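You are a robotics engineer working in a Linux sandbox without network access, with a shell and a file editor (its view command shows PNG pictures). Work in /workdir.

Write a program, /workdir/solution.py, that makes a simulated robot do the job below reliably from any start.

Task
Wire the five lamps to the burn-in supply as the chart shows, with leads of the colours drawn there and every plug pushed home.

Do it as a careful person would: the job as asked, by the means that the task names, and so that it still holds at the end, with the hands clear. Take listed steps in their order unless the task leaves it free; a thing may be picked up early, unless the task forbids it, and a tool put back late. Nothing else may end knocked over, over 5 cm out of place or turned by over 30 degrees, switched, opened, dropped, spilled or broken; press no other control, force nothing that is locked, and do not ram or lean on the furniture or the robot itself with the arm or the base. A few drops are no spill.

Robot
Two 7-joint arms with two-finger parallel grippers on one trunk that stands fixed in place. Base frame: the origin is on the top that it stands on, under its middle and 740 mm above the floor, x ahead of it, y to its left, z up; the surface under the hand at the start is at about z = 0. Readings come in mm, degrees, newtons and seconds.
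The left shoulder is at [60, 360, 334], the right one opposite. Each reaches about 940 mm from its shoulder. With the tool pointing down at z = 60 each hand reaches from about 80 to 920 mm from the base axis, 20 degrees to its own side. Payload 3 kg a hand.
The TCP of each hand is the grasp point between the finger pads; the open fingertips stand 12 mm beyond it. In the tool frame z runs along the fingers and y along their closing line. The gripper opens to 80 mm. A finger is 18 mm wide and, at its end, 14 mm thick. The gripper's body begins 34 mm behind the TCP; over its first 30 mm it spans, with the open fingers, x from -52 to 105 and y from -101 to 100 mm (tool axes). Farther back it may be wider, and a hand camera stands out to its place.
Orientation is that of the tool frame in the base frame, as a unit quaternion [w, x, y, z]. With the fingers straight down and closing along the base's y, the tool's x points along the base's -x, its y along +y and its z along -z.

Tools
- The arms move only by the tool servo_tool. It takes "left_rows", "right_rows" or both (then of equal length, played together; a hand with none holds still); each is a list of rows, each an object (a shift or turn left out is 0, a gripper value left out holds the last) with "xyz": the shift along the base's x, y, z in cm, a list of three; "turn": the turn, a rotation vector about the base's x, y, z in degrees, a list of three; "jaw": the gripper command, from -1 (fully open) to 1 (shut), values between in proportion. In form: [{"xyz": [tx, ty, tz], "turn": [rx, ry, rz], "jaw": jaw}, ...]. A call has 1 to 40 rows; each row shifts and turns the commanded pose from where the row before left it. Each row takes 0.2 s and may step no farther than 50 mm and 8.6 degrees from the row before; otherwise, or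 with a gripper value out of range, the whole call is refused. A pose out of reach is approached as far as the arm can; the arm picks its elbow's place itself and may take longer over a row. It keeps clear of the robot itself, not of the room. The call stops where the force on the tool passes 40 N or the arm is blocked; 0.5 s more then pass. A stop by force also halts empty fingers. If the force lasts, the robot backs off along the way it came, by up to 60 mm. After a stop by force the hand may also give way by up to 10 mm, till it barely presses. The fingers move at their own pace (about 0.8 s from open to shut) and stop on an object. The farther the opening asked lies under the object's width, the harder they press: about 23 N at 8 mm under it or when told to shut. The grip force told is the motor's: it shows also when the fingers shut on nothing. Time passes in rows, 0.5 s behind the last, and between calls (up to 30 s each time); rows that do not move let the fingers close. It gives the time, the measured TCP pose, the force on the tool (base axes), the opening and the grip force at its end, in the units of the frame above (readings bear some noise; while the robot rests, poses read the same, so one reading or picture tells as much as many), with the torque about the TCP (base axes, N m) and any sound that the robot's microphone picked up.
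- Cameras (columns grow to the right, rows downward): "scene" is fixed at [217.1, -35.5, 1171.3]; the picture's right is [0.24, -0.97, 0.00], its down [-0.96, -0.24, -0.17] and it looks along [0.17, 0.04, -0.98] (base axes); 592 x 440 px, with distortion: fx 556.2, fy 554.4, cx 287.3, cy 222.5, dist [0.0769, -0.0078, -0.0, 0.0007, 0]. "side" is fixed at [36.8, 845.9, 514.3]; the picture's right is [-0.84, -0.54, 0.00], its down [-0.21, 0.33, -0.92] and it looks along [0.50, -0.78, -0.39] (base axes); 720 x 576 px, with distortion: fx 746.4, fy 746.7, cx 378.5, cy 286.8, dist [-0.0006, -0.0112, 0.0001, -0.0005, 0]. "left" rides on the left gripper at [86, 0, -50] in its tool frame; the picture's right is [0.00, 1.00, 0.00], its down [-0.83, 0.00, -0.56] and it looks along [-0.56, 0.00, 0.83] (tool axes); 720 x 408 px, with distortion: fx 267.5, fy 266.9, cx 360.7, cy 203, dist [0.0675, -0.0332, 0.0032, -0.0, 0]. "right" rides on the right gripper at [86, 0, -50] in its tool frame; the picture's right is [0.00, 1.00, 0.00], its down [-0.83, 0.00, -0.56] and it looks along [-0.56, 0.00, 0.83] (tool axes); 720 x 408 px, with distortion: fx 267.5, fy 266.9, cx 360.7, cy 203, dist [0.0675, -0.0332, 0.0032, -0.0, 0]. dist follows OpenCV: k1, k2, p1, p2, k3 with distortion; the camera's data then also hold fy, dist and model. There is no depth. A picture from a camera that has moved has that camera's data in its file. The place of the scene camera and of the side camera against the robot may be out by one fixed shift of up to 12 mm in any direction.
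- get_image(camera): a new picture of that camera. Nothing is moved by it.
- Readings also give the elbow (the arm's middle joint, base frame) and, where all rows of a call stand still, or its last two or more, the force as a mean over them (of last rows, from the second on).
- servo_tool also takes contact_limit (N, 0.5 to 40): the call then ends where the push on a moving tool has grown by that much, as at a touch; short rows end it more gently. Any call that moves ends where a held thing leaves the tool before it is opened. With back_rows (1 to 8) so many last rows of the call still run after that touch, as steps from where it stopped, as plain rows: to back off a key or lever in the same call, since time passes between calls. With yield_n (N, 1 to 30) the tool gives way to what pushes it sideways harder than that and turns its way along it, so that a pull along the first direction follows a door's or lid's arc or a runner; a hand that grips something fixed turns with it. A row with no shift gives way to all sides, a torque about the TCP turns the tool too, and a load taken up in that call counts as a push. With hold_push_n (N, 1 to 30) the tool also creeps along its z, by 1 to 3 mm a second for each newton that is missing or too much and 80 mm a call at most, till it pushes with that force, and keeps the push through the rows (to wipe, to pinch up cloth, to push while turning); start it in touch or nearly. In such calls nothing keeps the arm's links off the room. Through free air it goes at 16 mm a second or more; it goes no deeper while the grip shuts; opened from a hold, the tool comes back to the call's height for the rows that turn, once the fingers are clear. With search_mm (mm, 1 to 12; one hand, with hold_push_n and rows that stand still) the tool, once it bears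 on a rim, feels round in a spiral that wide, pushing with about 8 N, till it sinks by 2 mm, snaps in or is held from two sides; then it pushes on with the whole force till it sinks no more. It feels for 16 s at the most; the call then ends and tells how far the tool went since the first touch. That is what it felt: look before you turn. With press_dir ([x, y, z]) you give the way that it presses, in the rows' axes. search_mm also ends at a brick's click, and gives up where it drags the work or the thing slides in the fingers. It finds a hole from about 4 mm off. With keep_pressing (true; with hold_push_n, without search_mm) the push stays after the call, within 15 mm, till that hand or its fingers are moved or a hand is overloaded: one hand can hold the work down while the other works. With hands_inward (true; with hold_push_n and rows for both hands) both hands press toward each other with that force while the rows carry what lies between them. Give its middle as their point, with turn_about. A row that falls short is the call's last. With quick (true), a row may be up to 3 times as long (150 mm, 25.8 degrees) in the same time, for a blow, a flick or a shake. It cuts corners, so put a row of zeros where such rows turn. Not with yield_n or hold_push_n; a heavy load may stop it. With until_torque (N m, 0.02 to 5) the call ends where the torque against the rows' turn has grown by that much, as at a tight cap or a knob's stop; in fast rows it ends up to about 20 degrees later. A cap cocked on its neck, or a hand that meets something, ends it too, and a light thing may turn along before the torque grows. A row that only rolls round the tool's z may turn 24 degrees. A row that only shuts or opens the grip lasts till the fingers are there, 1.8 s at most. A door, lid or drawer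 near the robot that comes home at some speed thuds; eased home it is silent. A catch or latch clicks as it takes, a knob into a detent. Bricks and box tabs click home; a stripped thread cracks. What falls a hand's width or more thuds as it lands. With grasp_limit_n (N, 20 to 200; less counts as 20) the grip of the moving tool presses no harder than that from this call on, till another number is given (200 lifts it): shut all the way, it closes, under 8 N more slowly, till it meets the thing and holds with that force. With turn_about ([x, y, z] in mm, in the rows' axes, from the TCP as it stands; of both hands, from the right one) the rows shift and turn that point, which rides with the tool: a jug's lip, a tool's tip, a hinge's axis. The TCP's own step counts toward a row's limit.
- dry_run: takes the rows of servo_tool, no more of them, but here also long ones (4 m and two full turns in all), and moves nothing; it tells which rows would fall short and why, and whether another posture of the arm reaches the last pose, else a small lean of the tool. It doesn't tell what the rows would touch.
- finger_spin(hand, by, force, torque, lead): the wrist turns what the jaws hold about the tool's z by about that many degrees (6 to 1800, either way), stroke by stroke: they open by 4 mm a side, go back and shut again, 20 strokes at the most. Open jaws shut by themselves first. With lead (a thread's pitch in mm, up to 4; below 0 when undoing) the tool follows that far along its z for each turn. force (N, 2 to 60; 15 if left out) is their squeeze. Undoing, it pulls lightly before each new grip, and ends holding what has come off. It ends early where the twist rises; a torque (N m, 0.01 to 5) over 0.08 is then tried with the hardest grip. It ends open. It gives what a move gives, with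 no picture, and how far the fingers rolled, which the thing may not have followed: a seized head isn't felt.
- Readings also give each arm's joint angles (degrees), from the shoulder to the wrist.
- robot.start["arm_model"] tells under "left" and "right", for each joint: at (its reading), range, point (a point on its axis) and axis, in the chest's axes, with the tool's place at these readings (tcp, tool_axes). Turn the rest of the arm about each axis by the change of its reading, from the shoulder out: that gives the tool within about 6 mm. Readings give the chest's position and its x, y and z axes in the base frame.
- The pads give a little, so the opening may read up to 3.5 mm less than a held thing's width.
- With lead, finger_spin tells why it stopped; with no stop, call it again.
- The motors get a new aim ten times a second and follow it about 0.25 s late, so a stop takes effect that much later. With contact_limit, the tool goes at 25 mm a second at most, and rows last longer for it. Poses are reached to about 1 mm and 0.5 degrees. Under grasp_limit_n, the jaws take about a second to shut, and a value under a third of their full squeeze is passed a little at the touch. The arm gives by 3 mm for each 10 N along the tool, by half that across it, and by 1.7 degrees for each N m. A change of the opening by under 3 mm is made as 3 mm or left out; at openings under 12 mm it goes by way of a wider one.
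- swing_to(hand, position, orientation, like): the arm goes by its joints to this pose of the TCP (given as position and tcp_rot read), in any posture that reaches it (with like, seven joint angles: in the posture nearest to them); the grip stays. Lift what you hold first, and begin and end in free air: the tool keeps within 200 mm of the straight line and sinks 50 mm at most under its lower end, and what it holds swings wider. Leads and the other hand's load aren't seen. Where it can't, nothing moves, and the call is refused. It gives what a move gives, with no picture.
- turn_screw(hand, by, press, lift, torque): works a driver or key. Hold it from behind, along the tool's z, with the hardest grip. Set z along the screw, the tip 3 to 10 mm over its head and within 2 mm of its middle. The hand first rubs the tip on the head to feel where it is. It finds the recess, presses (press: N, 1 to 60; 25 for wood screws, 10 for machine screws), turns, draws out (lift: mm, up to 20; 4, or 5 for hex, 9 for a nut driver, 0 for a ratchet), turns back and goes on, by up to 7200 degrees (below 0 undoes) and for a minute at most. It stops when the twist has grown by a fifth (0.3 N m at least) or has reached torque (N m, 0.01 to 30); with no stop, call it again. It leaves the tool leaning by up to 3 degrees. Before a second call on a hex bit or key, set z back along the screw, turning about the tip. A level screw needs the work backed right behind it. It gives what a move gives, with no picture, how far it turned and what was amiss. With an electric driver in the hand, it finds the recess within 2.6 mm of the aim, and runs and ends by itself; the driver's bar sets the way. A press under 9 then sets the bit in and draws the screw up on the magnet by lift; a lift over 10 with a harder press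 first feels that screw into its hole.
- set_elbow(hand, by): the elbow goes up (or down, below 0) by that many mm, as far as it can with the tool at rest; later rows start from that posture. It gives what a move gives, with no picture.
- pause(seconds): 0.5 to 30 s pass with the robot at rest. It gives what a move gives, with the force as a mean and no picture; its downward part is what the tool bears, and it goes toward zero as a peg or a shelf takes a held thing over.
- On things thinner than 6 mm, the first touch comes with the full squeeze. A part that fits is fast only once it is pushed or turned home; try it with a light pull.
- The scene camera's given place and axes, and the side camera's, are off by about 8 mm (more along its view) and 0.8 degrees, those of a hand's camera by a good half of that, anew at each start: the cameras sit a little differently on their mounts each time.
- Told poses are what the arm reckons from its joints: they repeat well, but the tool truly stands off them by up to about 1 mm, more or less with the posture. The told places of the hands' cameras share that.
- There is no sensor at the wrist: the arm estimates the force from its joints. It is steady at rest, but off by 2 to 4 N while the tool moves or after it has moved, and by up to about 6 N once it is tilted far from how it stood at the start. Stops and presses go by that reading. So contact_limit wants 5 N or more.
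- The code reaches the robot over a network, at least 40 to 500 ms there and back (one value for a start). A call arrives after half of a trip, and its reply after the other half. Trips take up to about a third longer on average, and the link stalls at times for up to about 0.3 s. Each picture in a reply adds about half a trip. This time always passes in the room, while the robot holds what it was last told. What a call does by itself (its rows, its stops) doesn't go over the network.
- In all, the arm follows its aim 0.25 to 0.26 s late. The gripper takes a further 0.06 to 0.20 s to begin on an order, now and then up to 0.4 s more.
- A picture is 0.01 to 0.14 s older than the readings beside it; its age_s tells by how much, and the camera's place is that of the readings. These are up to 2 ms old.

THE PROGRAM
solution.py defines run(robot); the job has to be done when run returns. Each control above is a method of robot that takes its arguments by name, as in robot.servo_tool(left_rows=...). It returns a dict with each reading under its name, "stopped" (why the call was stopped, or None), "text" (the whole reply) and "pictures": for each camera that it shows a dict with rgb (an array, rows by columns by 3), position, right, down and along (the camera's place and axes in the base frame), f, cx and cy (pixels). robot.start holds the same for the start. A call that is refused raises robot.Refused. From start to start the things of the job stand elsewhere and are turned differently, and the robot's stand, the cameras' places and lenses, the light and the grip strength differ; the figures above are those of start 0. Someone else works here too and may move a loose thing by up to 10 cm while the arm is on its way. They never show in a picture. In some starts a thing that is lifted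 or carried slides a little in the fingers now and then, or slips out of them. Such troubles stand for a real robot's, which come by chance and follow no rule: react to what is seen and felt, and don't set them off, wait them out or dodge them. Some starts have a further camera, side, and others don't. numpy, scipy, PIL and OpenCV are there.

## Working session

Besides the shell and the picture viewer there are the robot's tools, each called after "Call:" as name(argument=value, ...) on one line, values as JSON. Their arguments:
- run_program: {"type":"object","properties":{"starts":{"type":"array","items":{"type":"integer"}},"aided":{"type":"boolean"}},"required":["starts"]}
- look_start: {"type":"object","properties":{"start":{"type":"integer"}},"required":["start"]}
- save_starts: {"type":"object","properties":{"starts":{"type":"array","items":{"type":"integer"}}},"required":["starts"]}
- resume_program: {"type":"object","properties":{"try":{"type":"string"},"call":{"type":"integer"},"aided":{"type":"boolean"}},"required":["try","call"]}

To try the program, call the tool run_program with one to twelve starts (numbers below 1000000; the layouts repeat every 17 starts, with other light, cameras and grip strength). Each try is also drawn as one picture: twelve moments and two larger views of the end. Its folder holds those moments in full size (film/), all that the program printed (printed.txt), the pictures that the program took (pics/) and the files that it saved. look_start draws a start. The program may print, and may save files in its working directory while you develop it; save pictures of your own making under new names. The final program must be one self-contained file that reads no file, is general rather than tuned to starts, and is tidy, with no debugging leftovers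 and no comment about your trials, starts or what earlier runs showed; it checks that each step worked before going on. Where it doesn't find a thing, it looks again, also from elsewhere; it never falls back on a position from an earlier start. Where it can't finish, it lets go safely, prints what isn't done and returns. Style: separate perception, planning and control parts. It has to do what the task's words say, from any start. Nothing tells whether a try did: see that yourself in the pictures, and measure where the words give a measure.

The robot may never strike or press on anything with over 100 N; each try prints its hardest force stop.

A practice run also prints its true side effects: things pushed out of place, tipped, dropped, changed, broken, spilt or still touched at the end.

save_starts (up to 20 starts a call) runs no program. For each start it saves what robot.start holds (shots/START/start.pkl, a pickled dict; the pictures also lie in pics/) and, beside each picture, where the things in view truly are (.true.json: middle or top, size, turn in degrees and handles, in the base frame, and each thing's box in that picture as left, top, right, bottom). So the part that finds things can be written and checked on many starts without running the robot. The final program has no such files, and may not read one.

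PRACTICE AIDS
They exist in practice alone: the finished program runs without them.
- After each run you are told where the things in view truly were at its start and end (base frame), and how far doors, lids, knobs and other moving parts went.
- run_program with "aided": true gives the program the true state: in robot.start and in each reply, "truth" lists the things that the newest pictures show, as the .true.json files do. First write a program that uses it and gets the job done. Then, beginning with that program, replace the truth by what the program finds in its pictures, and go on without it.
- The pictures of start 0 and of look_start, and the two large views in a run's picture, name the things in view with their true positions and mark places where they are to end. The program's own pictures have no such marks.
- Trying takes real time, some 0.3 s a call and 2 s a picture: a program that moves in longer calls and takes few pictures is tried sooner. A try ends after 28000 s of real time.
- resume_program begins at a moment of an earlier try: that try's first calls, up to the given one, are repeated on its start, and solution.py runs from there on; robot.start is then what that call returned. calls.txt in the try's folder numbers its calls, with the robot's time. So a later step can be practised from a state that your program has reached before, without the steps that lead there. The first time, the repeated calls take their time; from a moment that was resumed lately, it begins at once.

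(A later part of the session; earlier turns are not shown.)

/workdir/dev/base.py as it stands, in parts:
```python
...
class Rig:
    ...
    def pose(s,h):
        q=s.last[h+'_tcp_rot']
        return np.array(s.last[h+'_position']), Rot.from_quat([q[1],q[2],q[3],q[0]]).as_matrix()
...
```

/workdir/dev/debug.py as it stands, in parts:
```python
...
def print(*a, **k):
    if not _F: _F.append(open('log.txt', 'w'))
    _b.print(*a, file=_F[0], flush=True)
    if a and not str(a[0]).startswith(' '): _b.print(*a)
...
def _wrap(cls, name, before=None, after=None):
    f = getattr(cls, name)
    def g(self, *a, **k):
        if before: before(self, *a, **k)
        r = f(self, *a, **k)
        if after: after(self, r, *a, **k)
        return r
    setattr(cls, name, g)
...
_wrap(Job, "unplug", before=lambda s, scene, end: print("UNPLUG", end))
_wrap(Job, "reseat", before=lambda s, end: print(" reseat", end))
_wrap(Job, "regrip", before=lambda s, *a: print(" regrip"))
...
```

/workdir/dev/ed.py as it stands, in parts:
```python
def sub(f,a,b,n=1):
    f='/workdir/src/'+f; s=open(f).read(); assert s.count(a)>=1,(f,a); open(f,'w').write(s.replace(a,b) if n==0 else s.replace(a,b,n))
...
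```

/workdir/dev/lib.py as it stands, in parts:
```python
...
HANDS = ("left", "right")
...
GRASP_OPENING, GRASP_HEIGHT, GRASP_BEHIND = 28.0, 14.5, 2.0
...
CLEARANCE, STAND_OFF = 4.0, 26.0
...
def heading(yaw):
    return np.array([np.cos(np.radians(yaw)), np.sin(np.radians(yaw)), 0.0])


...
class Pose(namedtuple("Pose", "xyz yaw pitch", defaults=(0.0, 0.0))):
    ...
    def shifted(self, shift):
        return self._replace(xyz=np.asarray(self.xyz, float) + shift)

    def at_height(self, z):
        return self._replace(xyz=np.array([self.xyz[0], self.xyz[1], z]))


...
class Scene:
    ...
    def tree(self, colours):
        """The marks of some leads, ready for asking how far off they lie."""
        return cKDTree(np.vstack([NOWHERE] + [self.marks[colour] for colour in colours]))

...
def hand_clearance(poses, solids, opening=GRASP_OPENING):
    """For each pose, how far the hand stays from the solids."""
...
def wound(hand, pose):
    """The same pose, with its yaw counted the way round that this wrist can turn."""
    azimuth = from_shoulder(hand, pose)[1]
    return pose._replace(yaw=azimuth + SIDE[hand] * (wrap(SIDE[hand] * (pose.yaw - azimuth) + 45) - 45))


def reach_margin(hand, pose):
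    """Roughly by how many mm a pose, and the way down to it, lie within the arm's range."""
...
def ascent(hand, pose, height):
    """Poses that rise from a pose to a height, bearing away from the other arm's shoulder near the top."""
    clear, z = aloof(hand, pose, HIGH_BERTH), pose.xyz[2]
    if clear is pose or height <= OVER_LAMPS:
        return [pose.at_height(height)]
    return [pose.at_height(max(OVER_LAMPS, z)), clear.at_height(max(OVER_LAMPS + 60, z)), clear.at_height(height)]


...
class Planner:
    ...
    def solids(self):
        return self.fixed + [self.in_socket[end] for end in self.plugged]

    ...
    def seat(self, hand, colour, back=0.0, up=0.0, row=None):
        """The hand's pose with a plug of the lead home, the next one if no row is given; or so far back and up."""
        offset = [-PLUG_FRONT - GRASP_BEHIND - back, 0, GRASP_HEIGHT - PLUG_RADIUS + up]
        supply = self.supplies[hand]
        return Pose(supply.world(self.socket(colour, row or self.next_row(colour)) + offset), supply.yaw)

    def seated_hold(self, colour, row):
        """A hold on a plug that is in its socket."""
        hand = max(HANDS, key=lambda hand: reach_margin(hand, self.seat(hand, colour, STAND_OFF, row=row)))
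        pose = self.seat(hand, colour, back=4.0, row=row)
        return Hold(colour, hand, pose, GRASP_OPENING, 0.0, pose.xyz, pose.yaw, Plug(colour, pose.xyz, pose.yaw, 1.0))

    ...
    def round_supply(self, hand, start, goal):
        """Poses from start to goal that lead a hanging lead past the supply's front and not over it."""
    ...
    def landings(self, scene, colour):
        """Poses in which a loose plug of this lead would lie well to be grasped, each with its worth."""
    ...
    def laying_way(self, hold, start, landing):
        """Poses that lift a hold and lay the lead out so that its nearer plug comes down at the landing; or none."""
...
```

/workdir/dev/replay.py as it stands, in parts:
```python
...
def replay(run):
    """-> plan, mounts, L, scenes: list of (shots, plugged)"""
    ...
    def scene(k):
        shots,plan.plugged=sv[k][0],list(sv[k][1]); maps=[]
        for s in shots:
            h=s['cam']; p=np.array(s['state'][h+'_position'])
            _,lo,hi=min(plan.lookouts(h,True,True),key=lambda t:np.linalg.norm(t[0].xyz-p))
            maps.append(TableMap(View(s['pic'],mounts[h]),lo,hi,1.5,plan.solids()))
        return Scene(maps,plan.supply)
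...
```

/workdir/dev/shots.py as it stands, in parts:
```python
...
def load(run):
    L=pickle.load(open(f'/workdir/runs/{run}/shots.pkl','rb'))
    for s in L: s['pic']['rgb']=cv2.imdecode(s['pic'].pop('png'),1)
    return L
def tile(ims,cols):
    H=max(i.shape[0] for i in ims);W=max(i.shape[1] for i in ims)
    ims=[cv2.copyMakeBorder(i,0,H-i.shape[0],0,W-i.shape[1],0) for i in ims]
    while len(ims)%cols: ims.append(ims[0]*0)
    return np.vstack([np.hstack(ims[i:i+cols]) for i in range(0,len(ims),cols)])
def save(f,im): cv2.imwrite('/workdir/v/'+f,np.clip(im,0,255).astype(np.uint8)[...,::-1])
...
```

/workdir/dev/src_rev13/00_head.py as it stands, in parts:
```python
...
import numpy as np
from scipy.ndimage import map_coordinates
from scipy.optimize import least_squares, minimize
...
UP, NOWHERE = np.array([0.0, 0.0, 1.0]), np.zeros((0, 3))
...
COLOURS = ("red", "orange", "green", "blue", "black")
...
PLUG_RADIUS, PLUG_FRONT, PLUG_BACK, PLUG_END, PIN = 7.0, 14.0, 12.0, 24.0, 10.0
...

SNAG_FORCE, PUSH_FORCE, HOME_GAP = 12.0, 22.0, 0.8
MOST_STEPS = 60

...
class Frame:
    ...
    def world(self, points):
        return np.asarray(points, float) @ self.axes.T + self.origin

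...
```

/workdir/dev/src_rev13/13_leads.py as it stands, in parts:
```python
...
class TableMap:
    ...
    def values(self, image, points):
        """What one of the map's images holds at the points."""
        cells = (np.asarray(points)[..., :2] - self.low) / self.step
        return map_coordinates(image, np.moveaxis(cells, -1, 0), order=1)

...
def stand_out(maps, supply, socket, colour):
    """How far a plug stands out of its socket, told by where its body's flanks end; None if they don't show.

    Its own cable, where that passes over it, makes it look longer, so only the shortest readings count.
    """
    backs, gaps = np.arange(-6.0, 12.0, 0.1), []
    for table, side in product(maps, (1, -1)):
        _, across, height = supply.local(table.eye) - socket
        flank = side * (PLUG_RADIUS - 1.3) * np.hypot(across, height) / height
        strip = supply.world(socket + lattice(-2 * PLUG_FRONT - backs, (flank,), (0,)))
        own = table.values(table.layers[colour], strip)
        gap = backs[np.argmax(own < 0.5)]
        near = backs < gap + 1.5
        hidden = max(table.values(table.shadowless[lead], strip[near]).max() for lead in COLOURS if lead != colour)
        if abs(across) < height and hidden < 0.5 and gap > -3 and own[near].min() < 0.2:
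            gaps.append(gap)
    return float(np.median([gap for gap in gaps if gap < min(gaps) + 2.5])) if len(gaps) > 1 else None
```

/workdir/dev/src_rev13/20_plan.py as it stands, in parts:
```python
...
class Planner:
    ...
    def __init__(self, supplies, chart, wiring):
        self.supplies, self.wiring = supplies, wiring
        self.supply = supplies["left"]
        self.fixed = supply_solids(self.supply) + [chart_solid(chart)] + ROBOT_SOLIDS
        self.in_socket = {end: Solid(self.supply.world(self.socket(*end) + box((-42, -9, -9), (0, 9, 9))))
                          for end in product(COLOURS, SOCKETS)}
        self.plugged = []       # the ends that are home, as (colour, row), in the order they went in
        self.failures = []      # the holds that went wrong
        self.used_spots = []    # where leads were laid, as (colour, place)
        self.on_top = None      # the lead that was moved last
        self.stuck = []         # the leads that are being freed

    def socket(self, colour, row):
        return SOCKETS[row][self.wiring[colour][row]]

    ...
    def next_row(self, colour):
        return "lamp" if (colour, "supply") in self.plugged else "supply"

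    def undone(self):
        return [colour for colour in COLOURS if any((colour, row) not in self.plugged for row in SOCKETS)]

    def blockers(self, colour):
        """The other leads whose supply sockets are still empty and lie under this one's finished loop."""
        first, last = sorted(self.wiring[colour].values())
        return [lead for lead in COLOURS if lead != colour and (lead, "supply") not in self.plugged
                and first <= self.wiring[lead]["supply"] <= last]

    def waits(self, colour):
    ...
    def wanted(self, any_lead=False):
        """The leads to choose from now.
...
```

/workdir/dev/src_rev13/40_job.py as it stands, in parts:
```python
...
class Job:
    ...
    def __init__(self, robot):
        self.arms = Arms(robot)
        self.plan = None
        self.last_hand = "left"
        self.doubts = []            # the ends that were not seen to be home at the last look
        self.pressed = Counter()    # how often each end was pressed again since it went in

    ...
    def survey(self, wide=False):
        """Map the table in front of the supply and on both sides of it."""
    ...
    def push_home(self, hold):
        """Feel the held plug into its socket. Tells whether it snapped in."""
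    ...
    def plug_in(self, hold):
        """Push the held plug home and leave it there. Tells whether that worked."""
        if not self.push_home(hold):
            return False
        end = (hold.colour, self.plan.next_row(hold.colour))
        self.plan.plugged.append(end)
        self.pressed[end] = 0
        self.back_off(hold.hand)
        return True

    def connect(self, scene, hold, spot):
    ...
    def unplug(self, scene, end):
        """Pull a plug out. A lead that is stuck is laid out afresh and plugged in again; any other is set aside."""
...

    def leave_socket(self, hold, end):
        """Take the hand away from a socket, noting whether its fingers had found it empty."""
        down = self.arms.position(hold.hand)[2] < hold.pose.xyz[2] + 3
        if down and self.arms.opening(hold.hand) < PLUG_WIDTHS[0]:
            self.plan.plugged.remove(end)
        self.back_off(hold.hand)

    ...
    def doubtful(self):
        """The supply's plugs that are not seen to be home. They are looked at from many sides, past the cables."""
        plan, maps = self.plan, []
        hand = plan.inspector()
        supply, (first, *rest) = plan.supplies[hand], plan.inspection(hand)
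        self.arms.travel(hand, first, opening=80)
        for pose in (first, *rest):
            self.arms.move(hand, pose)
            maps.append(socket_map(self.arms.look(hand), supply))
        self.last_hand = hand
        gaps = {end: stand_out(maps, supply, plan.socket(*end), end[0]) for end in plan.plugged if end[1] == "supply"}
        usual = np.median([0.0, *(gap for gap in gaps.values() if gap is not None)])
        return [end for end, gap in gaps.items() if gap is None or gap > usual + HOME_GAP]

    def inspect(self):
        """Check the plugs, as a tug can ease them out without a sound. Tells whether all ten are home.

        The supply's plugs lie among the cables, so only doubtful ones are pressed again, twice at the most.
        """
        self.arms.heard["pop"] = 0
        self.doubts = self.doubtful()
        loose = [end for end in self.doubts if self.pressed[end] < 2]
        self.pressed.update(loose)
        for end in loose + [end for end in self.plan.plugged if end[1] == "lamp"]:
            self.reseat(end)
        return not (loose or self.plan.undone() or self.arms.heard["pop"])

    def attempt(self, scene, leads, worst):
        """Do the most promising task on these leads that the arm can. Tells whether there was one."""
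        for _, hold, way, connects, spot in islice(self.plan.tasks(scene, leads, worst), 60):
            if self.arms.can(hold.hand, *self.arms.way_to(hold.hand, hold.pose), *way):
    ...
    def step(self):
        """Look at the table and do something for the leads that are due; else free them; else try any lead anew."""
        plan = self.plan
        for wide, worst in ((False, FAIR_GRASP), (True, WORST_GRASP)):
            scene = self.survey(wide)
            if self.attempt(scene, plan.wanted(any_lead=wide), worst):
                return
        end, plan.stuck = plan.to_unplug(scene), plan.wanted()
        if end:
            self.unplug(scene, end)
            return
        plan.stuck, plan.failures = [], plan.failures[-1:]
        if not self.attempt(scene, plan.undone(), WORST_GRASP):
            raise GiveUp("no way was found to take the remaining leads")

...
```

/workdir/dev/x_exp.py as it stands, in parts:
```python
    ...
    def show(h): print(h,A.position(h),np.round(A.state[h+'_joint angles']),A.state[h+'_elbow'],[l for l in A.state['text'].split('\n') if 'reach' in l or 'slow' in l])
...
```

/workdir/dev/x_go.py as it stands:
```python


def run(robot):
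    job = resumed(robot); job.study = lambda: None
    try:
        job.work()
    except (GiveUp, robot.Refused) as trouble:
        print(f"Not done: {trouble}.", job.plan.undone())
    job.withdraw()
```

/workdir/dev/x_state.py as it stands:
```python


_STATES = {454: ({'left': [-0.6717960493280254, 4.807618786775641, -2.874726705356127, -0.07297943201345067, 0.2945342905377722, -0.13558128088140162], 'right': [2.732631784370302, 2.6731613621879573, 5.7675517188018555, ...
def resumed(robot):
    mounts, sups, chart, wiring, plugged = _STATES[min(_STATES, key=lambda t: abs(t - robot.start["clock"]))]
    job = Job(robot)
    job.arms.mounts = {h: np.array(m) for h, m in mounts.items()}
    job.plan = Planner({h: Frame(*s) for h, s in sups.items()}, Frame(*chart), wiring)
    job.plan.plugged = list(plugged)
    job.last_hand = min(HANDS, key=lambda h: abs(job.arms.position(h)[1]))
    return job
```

View /workdir/v/a.png

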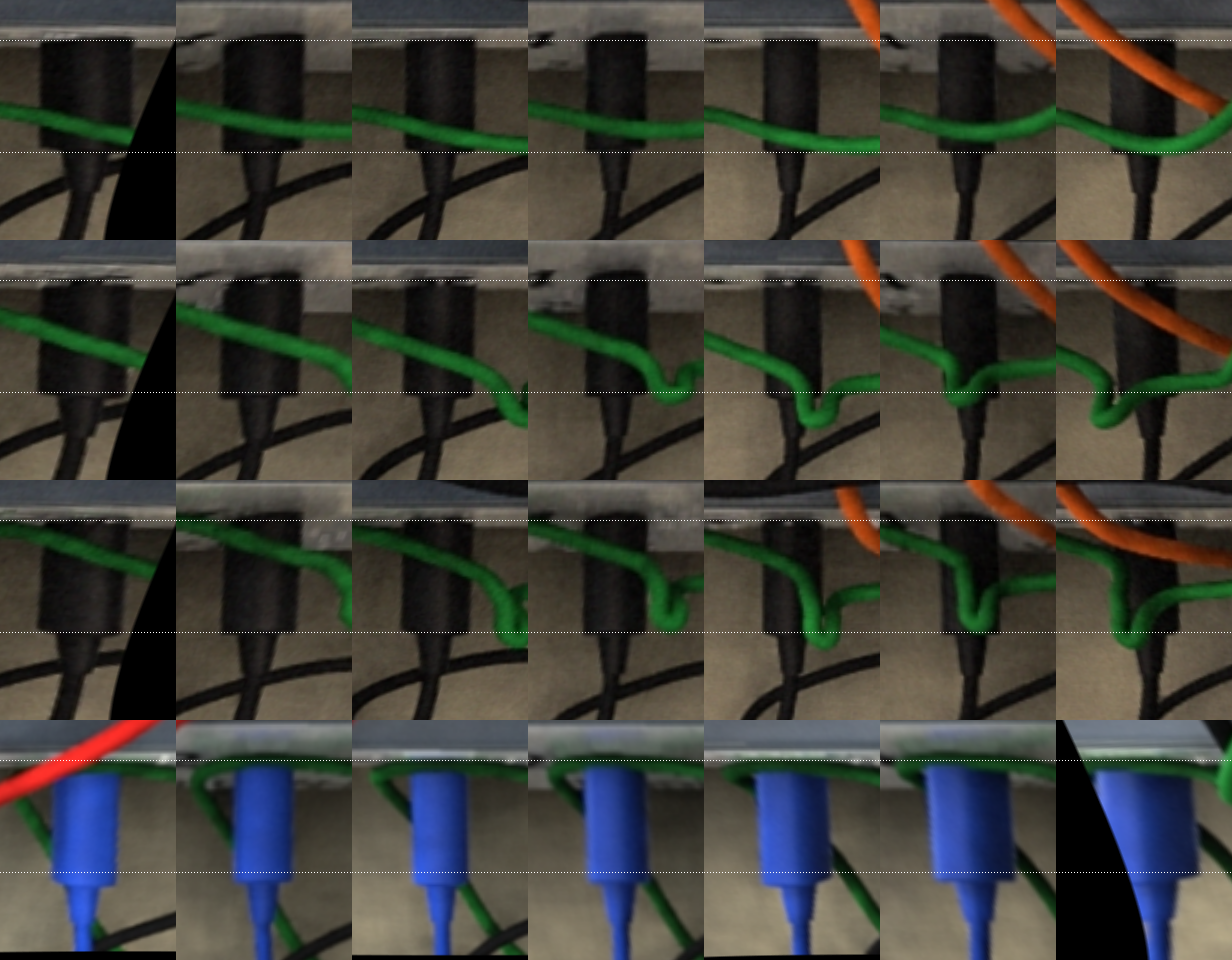

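```bash
cd /workdir; cat > /tmp/e.py <<'E'
exec(open('/workdir/dev/ed.py').read())
sub('13_leads.py','''        own = table.values(table.layers[colour], strip)
        gap = backs[np.argmax(own < 0.5)]
        near = backs < gap + 1.5
        hidden = max(table.values(table.shadowless[lead], strip[near]).max() for lead in COLOURS if lead != colour)
        if abs(across) < height and hidden < 0.5 and gap > -3 and own[near].min() < 0.2:
            gaps.append(gap)
''','''        own = table.values(table.layers[colour], strip)
        foreign = np.max([table.values(table.shadowless[lead], strip) for lead in COLOURS if lead != colour], axis=0)
        hidden = maximum_filter1d(foreign, 25) > 0.5
        edge = np.argmax((own < 0.5) & ~hidden)
        if abs(across) < height and backs[edge] > -3 and not hidden[edge - 1] and own[edge:edge + 15].min() < 0.2:
            gaps.append(backs[edge])
''')
sub('00_head.py','import map_coordinates','import map_coordinates, maximum_filter1d')
E
python3 /tmp/e.py; dev/build.sh; cd dev; python3 t68.py
```

```text
('048_start171', 0) red:0.2 orange:-0.2 green:-0.0 blue:0.0 black:-0.3
('048_start174', 0) red:0.0 orange:-0.1 green:-0.0 blue:0.0 black:-0.0
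('048_start178', 0) red:-0.5 orange:0.1 green:-0.0 blue:-0.2 black:0.0
('048_start179', 0) red:-0.7 orange:-0.0 green:0.0 blue:-0.1 black:1.1*
('048_start180', 0) red:-0.4 orange:0.1 green:0.0 blue:0.1 black:0.0
('048_start181', 0) red:0.1 orange:0.1 green:-0.0 blue:0.0 black:-0.5
('048_start181', 1) red:0.1 orange:-0.0 green:-0.0 blue:0.0 black:-0.5
('048_start182', 0) red:-0.2 orange:0.6 green:-0.0 blue:0.0 black:-0.5
('048_start182', 1) red:-0.3 orange:-0.0 green:-0.0 blue:0.1 black:0.0
('048_start182', 2) red:-0.1 orange:4.0* green:-0.0 blue:-0.1 black:0.0
('048_start183', 0) red:-0.0 orange:-0.0 green:0.1 blue:0.1 black:-0.4
('048_start184', 0) red:0.1 orange:0.0 green:-0.0 blue:0.0 black:-0.4
('048_start184', 1) red:0.3 orange:-0.1 green:-0.0 blue:0.0 black:-0.4
('048_start184', 2) red:0.1 orange:-0.2 green:-0.1 blue:0.1 black:-0.4
('048_start185', 0) red:-0.2 orange:0.5 green:0.1 blue:-0.1 black:-0.3
('048_start198', 0) red:-0.3 orange:0.4 green:0.1 blue:-0.2 black:-0.1
('048_start198', 1) red:-0.4 orange:0.8* green:0.0 blue:-0.3 black:-0.0
('048_start198', 2) red:-0.2 orange:0.3 green:0.0 blue:-0.3 black:-0.0
('048_start202', 0) red:None* orange:-0.2 green:None* blue:None* black:None*
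('048_start202', 1) red:-0.1 orange:-0.2 green:0.1 blue:0.1 black:-0.1
('048_start202', 2) red:0.2 orange:-0.1 green:-0.2 blue:0.1 black:-0.2
('048_start202', 3) red:0.0 orange:-0.3 green:0.0 blue:0.0 black:-0.3
('047_start168', 0) red:-0.2 orange:0.4 green:0.1 blue:-0.1 black:2.6*
('047_start168', 1) red:-0.4 orange:0.4 green:0.1 blue:-0.2 black:0.1
('051_start230', 0) red:-0.2 orange:-0.0 green:0.0 blue:3.1* black:-0.3
('051_start230', 1) red:-0.1 orange:-0.3 green:0.1 blue:3.0* black:-0.4
('051_start230', 2) red:-0.1 orange:-0.3 green:0.2 blue:3.1* black:-0.3
('051_start249', 0) red:-0.1 orange:-0.1 green:0.1 blue:-0.2 black:0.1
('051_start249', 1) red:-0.2 orange:-0.1 green:0.1 blue:-0.1 black:1.6*
('051_start249', 2) red:-0.3 orange:0.0 green:0.0 blue:-0.4 black:0.6
('051_start211', 0) red:-0.5 orange:0.4 green:0.4 blue:0.0 black:-0.0
('051_start212', 0) red:0.2 orange:0.0 green:0.0 blue:-0.1 black:-0.3
('051_start214', 0) red:0.2 orange:-0.4 green:-0.0 blue:0.0 black:-0.4
('051_start218', 0) red:0.0 orange:-0.4 green:0.0 blue:0.0 black:-0.2
('051_start221', 0) red:-0.0 orange:0.0 green:0.1 blue:-0.0 black:-0.0
('051_start222', 0) red:-0.4 orange:0.2 green:0.0 blue:0.0 black:-0.1
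('051_start226', 0) red:0.1 orange:0.2 green:-0.3 blue:-0.1 black:-0.6
('051_start232', 0) red:-0.5 orange:0.1 green:-0.1 blue:-0.4 black:0.3
('051_start236', 0) red:0.0 orange:-0.0 green:0.0 blue:-0.2 black:-0.2
('051_start253', 0) red:0.2 orange:-0.1 green:-0.0 blue:0.0 black:-0.2
```

```bash
cd /workdir; cat > /tmp/e.py <<'E'
exec(open('/workdir/dev/ed.py').read())
sub('00_head.py','SNAG_FORCE, PUSH_FORCE, HOME_GAP = 12.0, 22.0, 0.8\n','''# Pushes, and how far a plug stands out at the most when it is home, and at the least with a cable pinched behind it.
SNAG_FORCE, PUSH_FORCE = 12.0, 22.0
HOME_GAP, PINCH_GAP = 0.8, 2.0
''')
sub('20_plan.py','''        self.stuck = []         # the leads that are being freed
''','''        self.stuck = []         # the leads that are being freed
        self.overhangs = []     # pairs of leads, the first of which was found hanging before the other's socket
''')
sub('20_plan.py','''                and first <= self.wiring[lead]["supply"] <= last]
''','''                and (first <= self.wiring[lead]["supply"] <= last or (colour, lead) in self.overhangs)]

    def overhang(self, scene, colour):
        """The finished lead whose loop hangs right before this one's supply socket, or None."""
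        foot = self.supply.world(self.socket(colour, "supply") * [0, 1, 0] + PLUG_RADIUS * UP)
        gaps = {lead: scene.tree([lead]).query(foot, 4)[0][-1] for lead in COLOURS if lead not in self.undone()}
        return min((lead for lead in gaps if gaps[lead] < 30), key=gaps.get, default=None)
''')
sub('40_job.py','''        self.doubts = []            # the ends that were not seen to be home at the last look
''','''        self.jammed = None          # the lead whose plug has just failed to go home in the supply
        self.doubts = {}            # the ends that were not seen to be home at the last look, with their gaps
        self.redone = []            # the ends that were pulled out again because pressing did not bring them home
''')
sub('40_job.py','''        if not self.push_home(hold):
            return False
        end = (hold.colour, self.plan.next_row(hold.colour))
''','''        end = (hold.colour, self.plan.next_row(hold.colour))
        if not self.push_home(hold):
            self.jammed = hold.colour if end[1] == "supply" else None
            return False
        self.jammed = None
''')
sub('40_job.py','''    def leave_socket(self, hold, end):
''','''    def clear_socket(self, scene):
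        """Take down a finished lead that hangs before the socket where a plug jammed. Tells whether there was one."""
        jammed, self.jammed = self.jammed, None
        lead = jammed and self.plan.overhang(scene, jammed)
        if lead:
            self.plan.overhangs.append((lead, jammed))
            self.unplug(scene, (lead, "lamp"))
        return bool(lead)

    def leave_socket(self, hold, end):
''')
sub('40_job.py','''        """The supply's plugs that are not seen to be home. They are looked at from many sides, past the cables."""
''','''        """The supply's plugs that are not seen to be home, each with its gap, or with 0 where that doesn't show.

        They are looked at from many sides, past the cables.
        """
''')
sub('40_job.py','''        return [end for end, gap in gaps.items() if gap is None or gap > usual + HOME_GAP]
''','''        return {end: 0.0 if gap is None else gap - usual
                for end, gap in gaps.items() if gap is None or gap > usual + HOME_GAP}
''')
sub('40_job.py','''        The supply's plugs lie among the cables, so only doubtful ones are pressed again, twice at the most.
        """
        self.arms.heard["pop"] = 0
        self.doubts = self.doubtful()
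        loose = [end for end in self.doubts if self.pressed[end] < 2]
''','''        The supply's plugs lie among the cables, so only doubtful ones are pressed again, twice at the most.
        One that still stands far out has a cable pinched behind it, and is pulled out to be put in anew.
        """
        self.arms.heard["pop"] = 0
        self.doubts = self.doubtful()
        for end, gap in self.doubts.items():
            if gap > PINCH_GAP and self.pressed[end] and end not in self.redone:
                self.redone.append(end)
                self.jammed = end[0]
                self.unplug(self.survey(), end)
                return False
        loose = [end for end, gap in self.doubts.items() if self.pressed[end] < (2 if gap else 1)]
''')
sub('40_job.py','''            if self.attempt(scene, plan.wanted(any_lead=wide), worst):
''','''            if self.clear_socket(scene) or self.attempt(scene, plan.wanted(any_lead=wide), worst):
''')
E
python3 /tmp/e.py; dev/build.sh; grep -n "^  #2[3-5][0-9] \|pushed" runs/051_start230/log.txt | sed -E 's/ j=\[[^]]*\]//' | cut -c1-130 | sed -n 8,36p;  grep -n -B4 -A2 "^inspect" runs/051_start230/log.txt | cut -c1-120 | head -8
```

```text
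272:  #232 servo r t=811 p=[367.7, -278.3, 106.1] F=[1.8, 1.2, -0.5] w=13.2
273:  #233 servo r t=813 p=[379.3, -278.4, 106.1] F=[0.4, 1.2, -0.1] w=13.2
274:  #234 servo r t=817 p=[395.2, -280.0, 105.2] F=[1.1, 2.0, -0.3] w=13.2 the right tool went since the first touch: [8.0, -0.1,
276:  #235 servo r t=818 p=[395.2, -280.0, 105.1] F=[1.4, 2.1, -0.5] w=22.1
277:  #236 servo r t=819 p=[389.0, -279.6, 105.0] F=[1.0, 2.4, -0.8] w=22.1
278:  #237 servo r t=820 p=[389.1, -279.5, 105.0] F=[1.0, 2.3, -0.7] w=22.1
279:  #238 servo r t=823 p=[389.0, -279.6, 105.0] F=[2.1, 2.2, -0.7] w=13.2
280:  #239 servo r t=825 p=[391.2, -279.5, 104.3] F=[-22.9, 0.4, 2.9] w=13.2
281:   pushed green right [-2.5  0.4 -1.2] 1
282:  #240 servo r t=828 p=[390.9, -279.8, 103.4] F=[-1.0, 2.7, -0.6] w=28.1
283:  #241 servo r t=830 p=[383.0, -279.9, 165.5] F=[1.0, 1.6, -1.6] w=28.1
284:  #242 servo r t=833 p=[269.7, -150.9, 379.9] F=[0.4, 1.2, -1.7] w=79.9
285:  #243 image right shot42
286:  #244 servo r t=836 p=[379.7, -500.9, 379.4] F=[0.3, 2.0, -2.6] w=79.9
287:  #245 image right shot43
288:  #246 swing r t=839 p=[169.6, -769.9, 559.8] F=[0.9, 2.5, -1.1] w=79.9
289:  #247 servo l t=845 p=[380.2, 198.2, 380.4] F=[-2.9, -1.1, -0.1] w=79.9
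290:  #248 image left shot44
291:  #249 swing l t=848 p=[170.6, 769.4, 559.9] F=[-1.9, -1.9, -1.6] w=79.9
293:  #250 dry every row is in reach
295:  #251 servo l t=862 p=[370.0, 188.5, 109.5] F=[-0.2, -0.8, -1.5] w=79.9
296:  #252 image left shot45
298:  #253 servo l t=864 p=[369.9, 187.2, 32.3] F=[-1.3, -1.4, -1.8] w=27.7
299:  #254 servo l t=865 p=[370.0, 187.7, 21.7] F=[0.4, -1.3, -1.1] w=27.7
300:  #255 servo l t=868 p=[370.8, 187.1, 15.2] F=[-2.3, -1.3, -1.9] w=27.7
301:  #256 servo l t=871 p=[370.0, 187.2, 15.0] F=[-0.6, -2.7, -1.6] w=13.2
302:  #257 servo l t=905 p=[258.6, 191.1, 361.4] F=[-3.3, -0.9, -0.8] w=13.2
303:  #258 set_e l t=907 p=[258.1, 190.8, 360.8] F=[-1.3, -0.6, -1.6] w=13.2 left hand out of reach, approached as far as the arm 
304:  #259 servo l t=923 p=[287.6, -86.3, 108.7] F=[-1.3, -1.7, 0.2] w=13.2
621-  #531 servo r t=2120 p=[391.4, -19.7, 105.1] F=[-22.1, -0.9, 3.7] w=13.2 j=[-62, -37, 112, 137, 55, 43, 8]
622-   pushed blue right [-2.8  0.2 -0.4] 1
623-  #532 servo r t=2123 p=[391.3, -19.7, 105.1] F=[1.1, 2.4, 0.2] w=28.1 j=[-62, -37, 112, 137, 55, 43, 8]
624-  #533 servo r t=2124 p=[383.3, -20.3, 165.6] F=[2.1, 1.9, -0.6] w=28.1 j=[-48, -33, 97, 140, 46, 47, 14]
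625:inspect 0
626-  #534 servo r t=2127 p=[394.9, 0.8, 159.6] F=[2.2, 1.9, 1.3] w=79.9 j=[-64, -31, 108, 131, 45, 57, 14]
627-  #535 servo r t=2128 p=[394.8, 0.7, 159.5] F=[1.8, 2.0, 1.7] w=79.9 j=[-63, -31, 108, 131, 45, 57, 14]
--
```

```bash
cd /workdir; cat > /tmp/e.py <<'E'
exec(open('/workdir/dev/ed.py').read())
sub('40_job.py','''                self.jammed = end[0]
                self.unplug(self.survey(), end)
''','''                self.unplug(self.survey(), end)
                self.jammed = None if end in self.plan.plugged else end[0]
''')
sub('../dev/debug.py','''_wrap(Job, "reseat",''','''_wrap(Planner, "overhang", after=lambda s, r, scene, colour: print("OVERHANG", colour, r))
_wrap(Job, "reseat",''')
E
python3 /tmp/e.py; dev/build.sh; cd dev; python3 mkres.py 051_start230:241 051_start230:533; cd ..; dev/build.sh dev/x_state.py dev/x_go.py dev/debug.py; tail -5 dev/debug.py | cut -c1-80; grep -n "^241\|^ *241\|^533\|^ *533" runs/051_start230/calls.txt | cut -c1-200
```

```text
[830, 2124]
_stand_out = stand_out
def stand_out(maps, supply, socket, colour):
    r = _stand_out(maps, supply, socket, colour); _GAPS.append((colour, r and ro
_GAPS = []
_wrap(Job, "doubtful", after=lambda s, r: (print("gaps", *[f"{c}:{g}" for c, g i
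241:241 829.6 s servo_tool
533:533 2124.5 s servo_tool
```

Call:
resume_program(try="051_start230", call=533)

```text
start 230: the program ran to its end; ended at 4464 s after 896 calls; force stops 1, the hardest at 40 N; side effects: none; picture: runs/052_start230/film.png
truly, at the start (base frame, mm): red lead middle [311.0, 131.0, 3.0]; red plug middle [429.0, 106.0, 7.0], turned -112.0 degrees; red plug middle [412.0, 66.0, 7.0], turned -112.0 degrees; blue lead middle [253.0, 204.0, 3.0]; blue plug middle [369.0, 231.0, 7.0], turned -87.0 degrees; blue plug middle [372.0, 188.0, 7.0], turned -90.0 degrees; green lead middle [429.0, -466.0, 3.0]; green plug middle [525.0, -466.0, 7.0], turned -68.0 degrees; green plug middle [542.0, -506.0, 7.0], turned -68.0 degrees; black lead middle [252.0, 275.0, 3.0]; black plug middle [366.0, 314.0, 7.0], turned -82.0 degrees; black plug middle [372.0, 270.0, 7.0], turned -82.0 degrees; orange lead middle [329.0, -526.0, 3.0]; orange plug middle [444.0, -489.0, 7.0], turned -83.0 degrees; orange plug middle [449.0, -533.0, 7.0], turned -83.0 degrees; wiring chart middle [636.0, 228.0, 133.0], turned -81.0 degrees
truly, at the end (base frame, mm): red lead middle [298.0, 1.0, 37.0]; red plug middle [316.0, -20.0, 40.0], turned 90.0 degrees; red plug middle [395.0, -85.0, 97.0], turned 90.0 degrees; blue lead middle [271.0, -26.0, 46.0]; blue plug middle [396.0, -20.0, 98.0], turned 101.0 degrees; blue plug middle [313.0, -85.0, 41.0], turned 99.0 degrees; green lead middle [317.0, -156.0, 54.0]; green plug middle [316.0, -150.0, 40.0], turned -90.0 degrees; green plug middle [396.0, -280.0, 98.0], turned -89.0 degrees; black lead middle [273.0, -144.0, 29.0]; black plug middle [316.0, -215.0, 40.0], turned -90.0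 degrees; black plug middle [396.0, -150.0, 98.0], turned 90.0 degrees; orange lead middle [278.0, -199.0, 49.0]; orange plug middle [316.0, -280.0, 40.0], turned -93.0 degrees; orange plug middle [396.0, -215.0, 98.0], turned 90.0 degrees
inspect 0
gaps black:-0.4 orange:-0.1 green:0.0 blue:2.9 red:-0.2
inspect 0
gaps black:-0.4 orange:-0.3 green:0.2 blue:3.1 red:0.1
UNPLUG ('blue', 'supply')
OVERHANG blue green
UNPLUG ('green', 'lamp')
FAILED lay green
FAILED push blue
OVERHANG blue green
UNPLUG ('green', 'lamp')
FAILED lay green
FAILED push blue
OVERHANG blue green
UNPLUG ('green', 'lamp')
FAILED lay green
FAILED push blue
OVERHANG blue green
UNPLUG ('green', 'lamp')
FAILED lay green
FAILED push blue
OVERHANG blue green
UNPLUG ('green', 'lamp')
FAILED lay green
FAILED push blue
OVERHANG blue green
UNPLUG ('green', 'lamp')
FAILED lay green
FAILED push blue
OVERHANG blue green
UNPLUG ('green', 'lamp')
FAILED lay green
FAILED push blue
OVERHANG blue green
UNPLUG ('green', 'lamp')
FAILED lay green
FAILED push blue
OVERHANG blue green
UNPLUG ('green', 'lamp')
FAILED lay green
inspect 0
gaps black:-0.4 orange:-0.3 green:-0.0 red:0.2 blue:1.5
inspect 0
gaps black:-0.3 orange:-0.1 green:-0.1 red:-0.3 blue:2.6
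inspect 0
gaps black:-0.4 orange:-0.3 green:0.1 red:-0.0 blue:2.5
done in 19 clock 4458
real time 1200 cpu 23
```

```bash
cd /workdir; grep -A42 -m1 "^UNPLUG ('green" runs/052_start230/log.txt | sed -E 's/ j=\[[^]]*\]//' | cut -c1-220; cd dev; C=3 python3 mm.py 052_start230:0,1,2,3,4,5; python3 - <<'E'
from lib import *; from shots import *
L=load('052_start230')
F=[s for s in L if 'survey' in s['by']][::3]
save('b.png',tile([cv2.resize(s['pic']['rgb'][90:350,180:560],None,fx=2,fy=2) for s in F[:4]],2))
E
```

```text
UNPLUG ('green', 'lamp')
  #121 servo l t=2396 p=[414.0, -256.1, 324.3] F=[-1.0, -0.9, -0.7] w=27.7
  #122 servo l t=2397 p=[389.0, -280.3, 170.5] F=[-1.3, 0.7, -0.7] w=27.7
  #123 servo l t=2399 p=[389.5, -280.1, 123.6] F=[0.4, -0.4, -0.9] w=27.7
  #124 servo l t=2400 p=[389.4, -280.2, 112.0] F=[-1.3, -0.8, -2.1] w=27.7
  #125 servo l t=2403 p=[389.7, -280.2, 105.7] F=[-0.9, -2.3, -1.3] w=27.7
  #126 servo l t=2405 p=[389.8, -280.0, 105.6] F=[-0.8, -2.0, -1.5] w=13.2
  #127 servo l t=2407 p=[364.2, -280.0, 105.5] F=[-1.5, -0.2, -1.0] w=13.2 heard: pop
 landing []
FAILED lay green
  #128 servo l t=2408 p=[364.2, -280.0, 105.4] F=[-1.5, -0.2, -1.0] w=13.2
  #129 servo l t=2409 p=[367.7, -280.1, 105.4] F=[-1.8, 0.0, -0.6] w=13.2
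  #130 servo l t=2412 p=[379.8, -280.2, 105.5] F=[-1.4, -1.1, -0.1] w=13.2
  STOPPED 'stopped in row 3 (left hand): it sank and bears again, or is held from two sides; the commanded pose is now the measured one'
  #131 servo l t=2416 p=[390.1, -279.9, 105.9] F=[-1.4, -0.5, -1.7] w=13.2 the left tool went since the first touch: [7.4, 0.0, 0.1] heard: snap stopped in row 3 (left hand): it sank and bears again, or is held from two 
 regrip
  #132 servo l t=2417 p=[390.1, -279.9, 105.9] F=[-1.0, -0.1, -1.6] w=22.1
  #133 servo l t=2418 p=[389.4, -280.9, 106.0] F=[-1.0, -0.2, -0.8] w=22.1
  #134 servo l t=2419 p=[389.3, -280.9, 105.9] F=[-1.1, -0.2, -0.9] w=22.1
  #135 servo l t=2421 p=[389.2, -280.4, 105.8] F=[-2.4, 2.2, -0.3] w=13.2
  #136 servo l t=2422 p=[389.3, -280.6, 105.8] F=[-22.6, 9.4, 4.5] w=13.2
   pushed green left [-4.8  0.3  0.3] 1
  #137 servo l t=2425 p=[389.3, -280.4, 105.8] F=[-1.6, -1.4, -0.2] w=28.1
  #138 servo l t=2426 p=[383.3, -281.3, 165.3] F=[-1.7, 1.9, -1.2] w=28.1
  #139 servo l t=2430 p=[269.5, -150.5, 380.8] F=[-2.0, -2.4, -0.5] w=79.9
  #140 image left shot20
  #141 servo l t=2434 p=[380.1, 199.6, 380.4] F=[-1.2, -1.5, -1.0] w=79.9
  #142 image left shot21
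  #143 swing l t=2438 p=[170.6, 769.1, 560.4] F=[-0.6, -1.0, -0.4] w=79.9
  #144 servo r t=2442 p=[379.4, -500.4, 380.9] F=[-0.3, 2.5, -0.1] w=79.9
  #145 image right shot22
  #146 swing r t=2445 p=[169.5, -770.6, 560.2] F=[2.7, 3.1, 0.4] w=79.9
 scene [('blue', 333.0, 222.0, 82, 0.88, 19)]
  #147 dry every row is in reach
 connect Hold(colour='blue', hand='right', pose=Pose(xyz=array([333.1, 219.8,  14.5]), yaw=81.71124069287974, pitch=0.0), opening=28.0, cost=0.46700587004974325, place=array([333.4, 221.8,   7. ]), yaw=81.71124069287976,
  #148 servo r t=2454 p=[353.3, 210.7, 240.4] F=[0.8, 2.2, 0.4] w=79.9
  #149 servo r t=2456 p=[333.7, 220.5, 110.1] F=[1.7, 3.5, -0.2] w=79.9
  #150 image right shot23
  close Hold(colour='blue', hand='right', pose=Pose(xyz=array([333.9, 223.2,  14.5]), yaw=87.93109852584996, pitch=0.0), opening=28.0, cost=0.37791047886042106, place=array([334. , 225.2,   7. ]), yaw=87.93109852584996, 
  #151 servo r t=2457 p=[333.8, 224.2, 32.3] F=[0.9, 1.7, 0.1] w=27.7
  #152 servo r t=2459 p=[333.7, 224.0, 21.0] F=[2.3, 2.9, 0.8] w=27.7
  #153 servo r t=2462 p=[333.7, 223.9, 14.4] F=[2.3, 2.1, -0.6] w=27.7
  #154 servo r t=2464 p=[333.7, 223.8, 14.3] F=[2.3, 2.1, -0.7] w=13.9
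```

View /workdir/v/b.png

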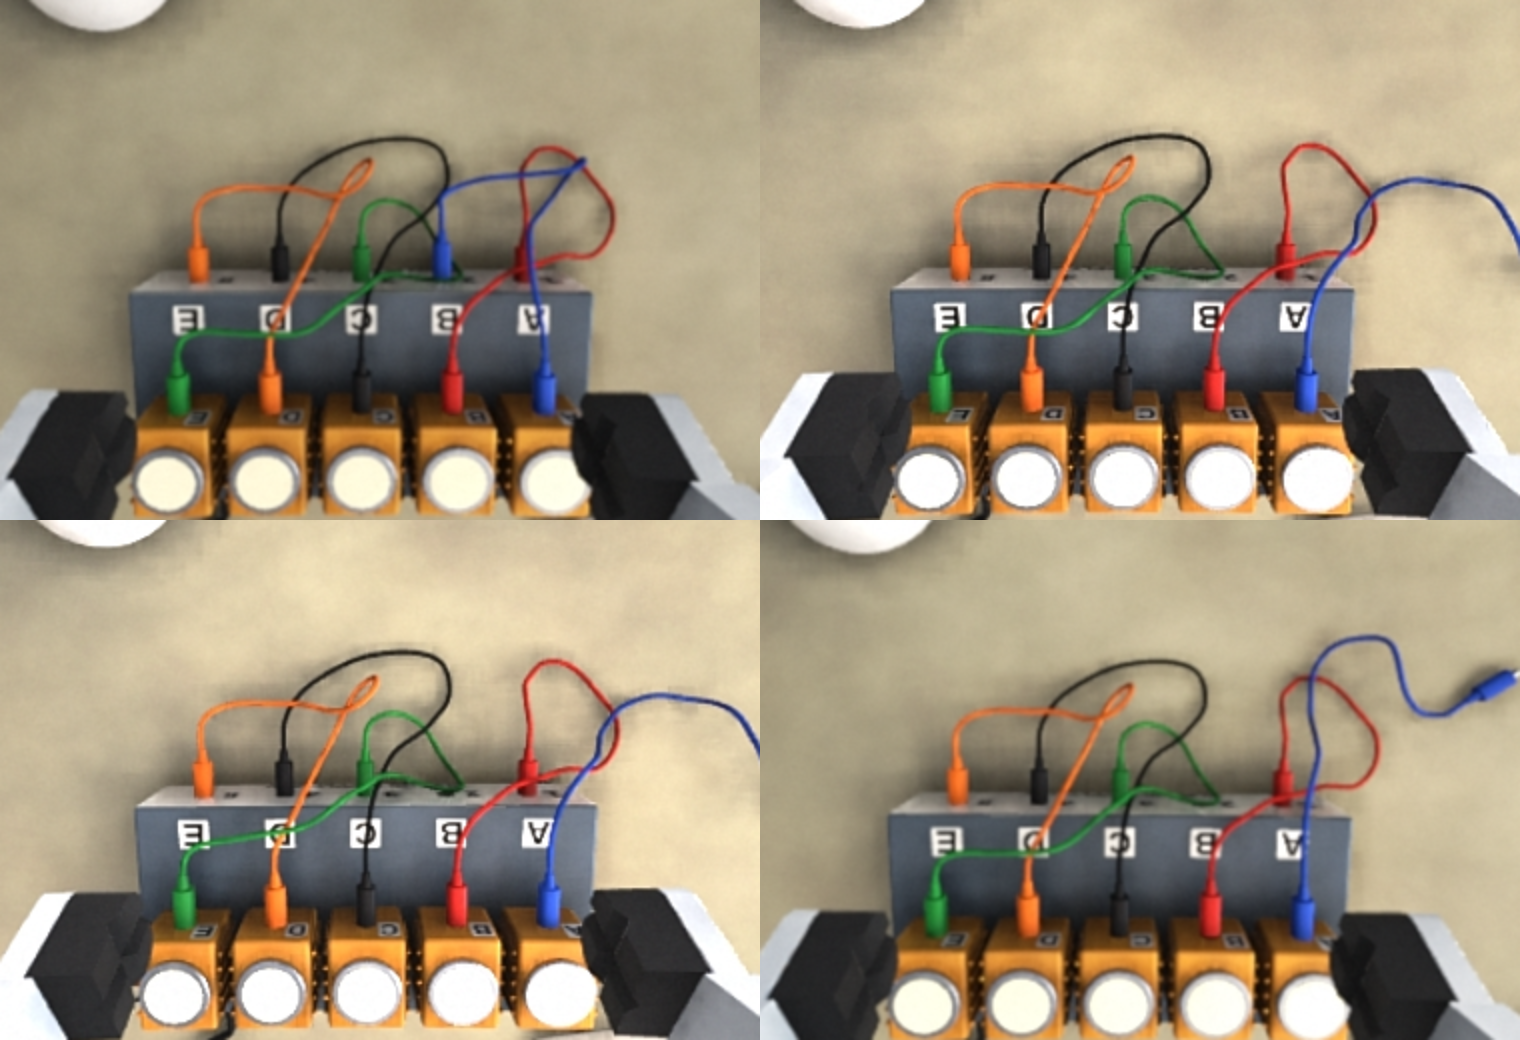

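```bash
cd /workdir/dev; cat > t73.py <<'E'
from replay import *
plan,m,L,scene,n=replay('051_start230')
sc=scene(8)
print(plan.plugged)
for hand in HANDS: print(hand, reach_margin(hand, plan.seat(hand,'green',STAND_OFF,row='lamp')))
hold=plan.seated_hold('green','lamp'); hold=hold._replace(pose=hold.pose.shifted(-STAND_OFF*heading(hold.yaw)))
plan.plugged.remove(('green','lamp')); start=wound(hold.hand,hold.pose); hold=hold._replace(pose=hold.pose.at_height(GRASP_HEIGHT))
ld=plan.landings(sc,'green'); print(hold.hand,len(ld))
for w,l in sorted(ld,key=lambda e:-e[0])[:30]:
    way=plan.laying_way(hold,start,l)
    over=l.at_height(110); ps=[*ascent(hold.hand,start,110),*plan.round_supply(hold.hand,start.at_height(110),wound(hold.hand,over))]
    print(round(w),l.xyz,round(l.yaw),len(way),round(reach_margin(hold.hand,over)),hand_clearance(ps[1:],plan.solids()).round())
E
python3 t73.py
```

```text
[('black', 'supply'), ('orange', 'supply'), ('orange', 'lamp'), ('green', 'supply'), ('black', 'lamp'), ('green', 'lamp')]
left 59.053005312647315
right 37.952564088050394
left 13
136 [ 348.1 -466.2    7. ] -66 0 -101 [ 9.  9. 75.]
122 [195.3 111.7   7. ] 93 0 -11 [-1.  9.  9. 11. 31. 46. 64. 45. 25.]
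107 [209.1  74.2   7. ] 90 0 -15 [-2.  9.  9.  9. 27. 40. 62. 55. 38.]
69 [181.5 149.3   7. ] 95 0 -37 [-1.  9.  9. 14. 36. 53. 74. 35. 36.]
61 [249.5  85.1   7. ] 80 0 -48 [-3.  3. -1.  9.  9.  9.  9. 30. 34. 54.]
56 [291.  128.8   7. ] 74 0 -28 [-6.  9.  9. 62.]
54 [346.5 164.1   7. ] 67 0 8 [-3.  9.  9. 23. 16. 75.]
51 [290.9 168.8   7. ] 76 0 -21 [-8.  3.  9.  9. 57.]
51 [235.4 163.8   7. ] 85 0 -57 [-1.  9.  9. 37. 50.]
48 [ 341.  -426.8    7. ] -65 0 -62 [ 9.  9. 44.]
41 [242.4 124.5   7. ] 83 0 -49 [-6.  4. -2.  9.  9.  9. 29. 59. 69.]
-11 [339.6 124.7   7. ] 65 0 0 [-4. -3.  6. 44.]
-71 [291.1  88.8   7. ] 71 0 -32 [ 1.  9.  9. 31.]
```

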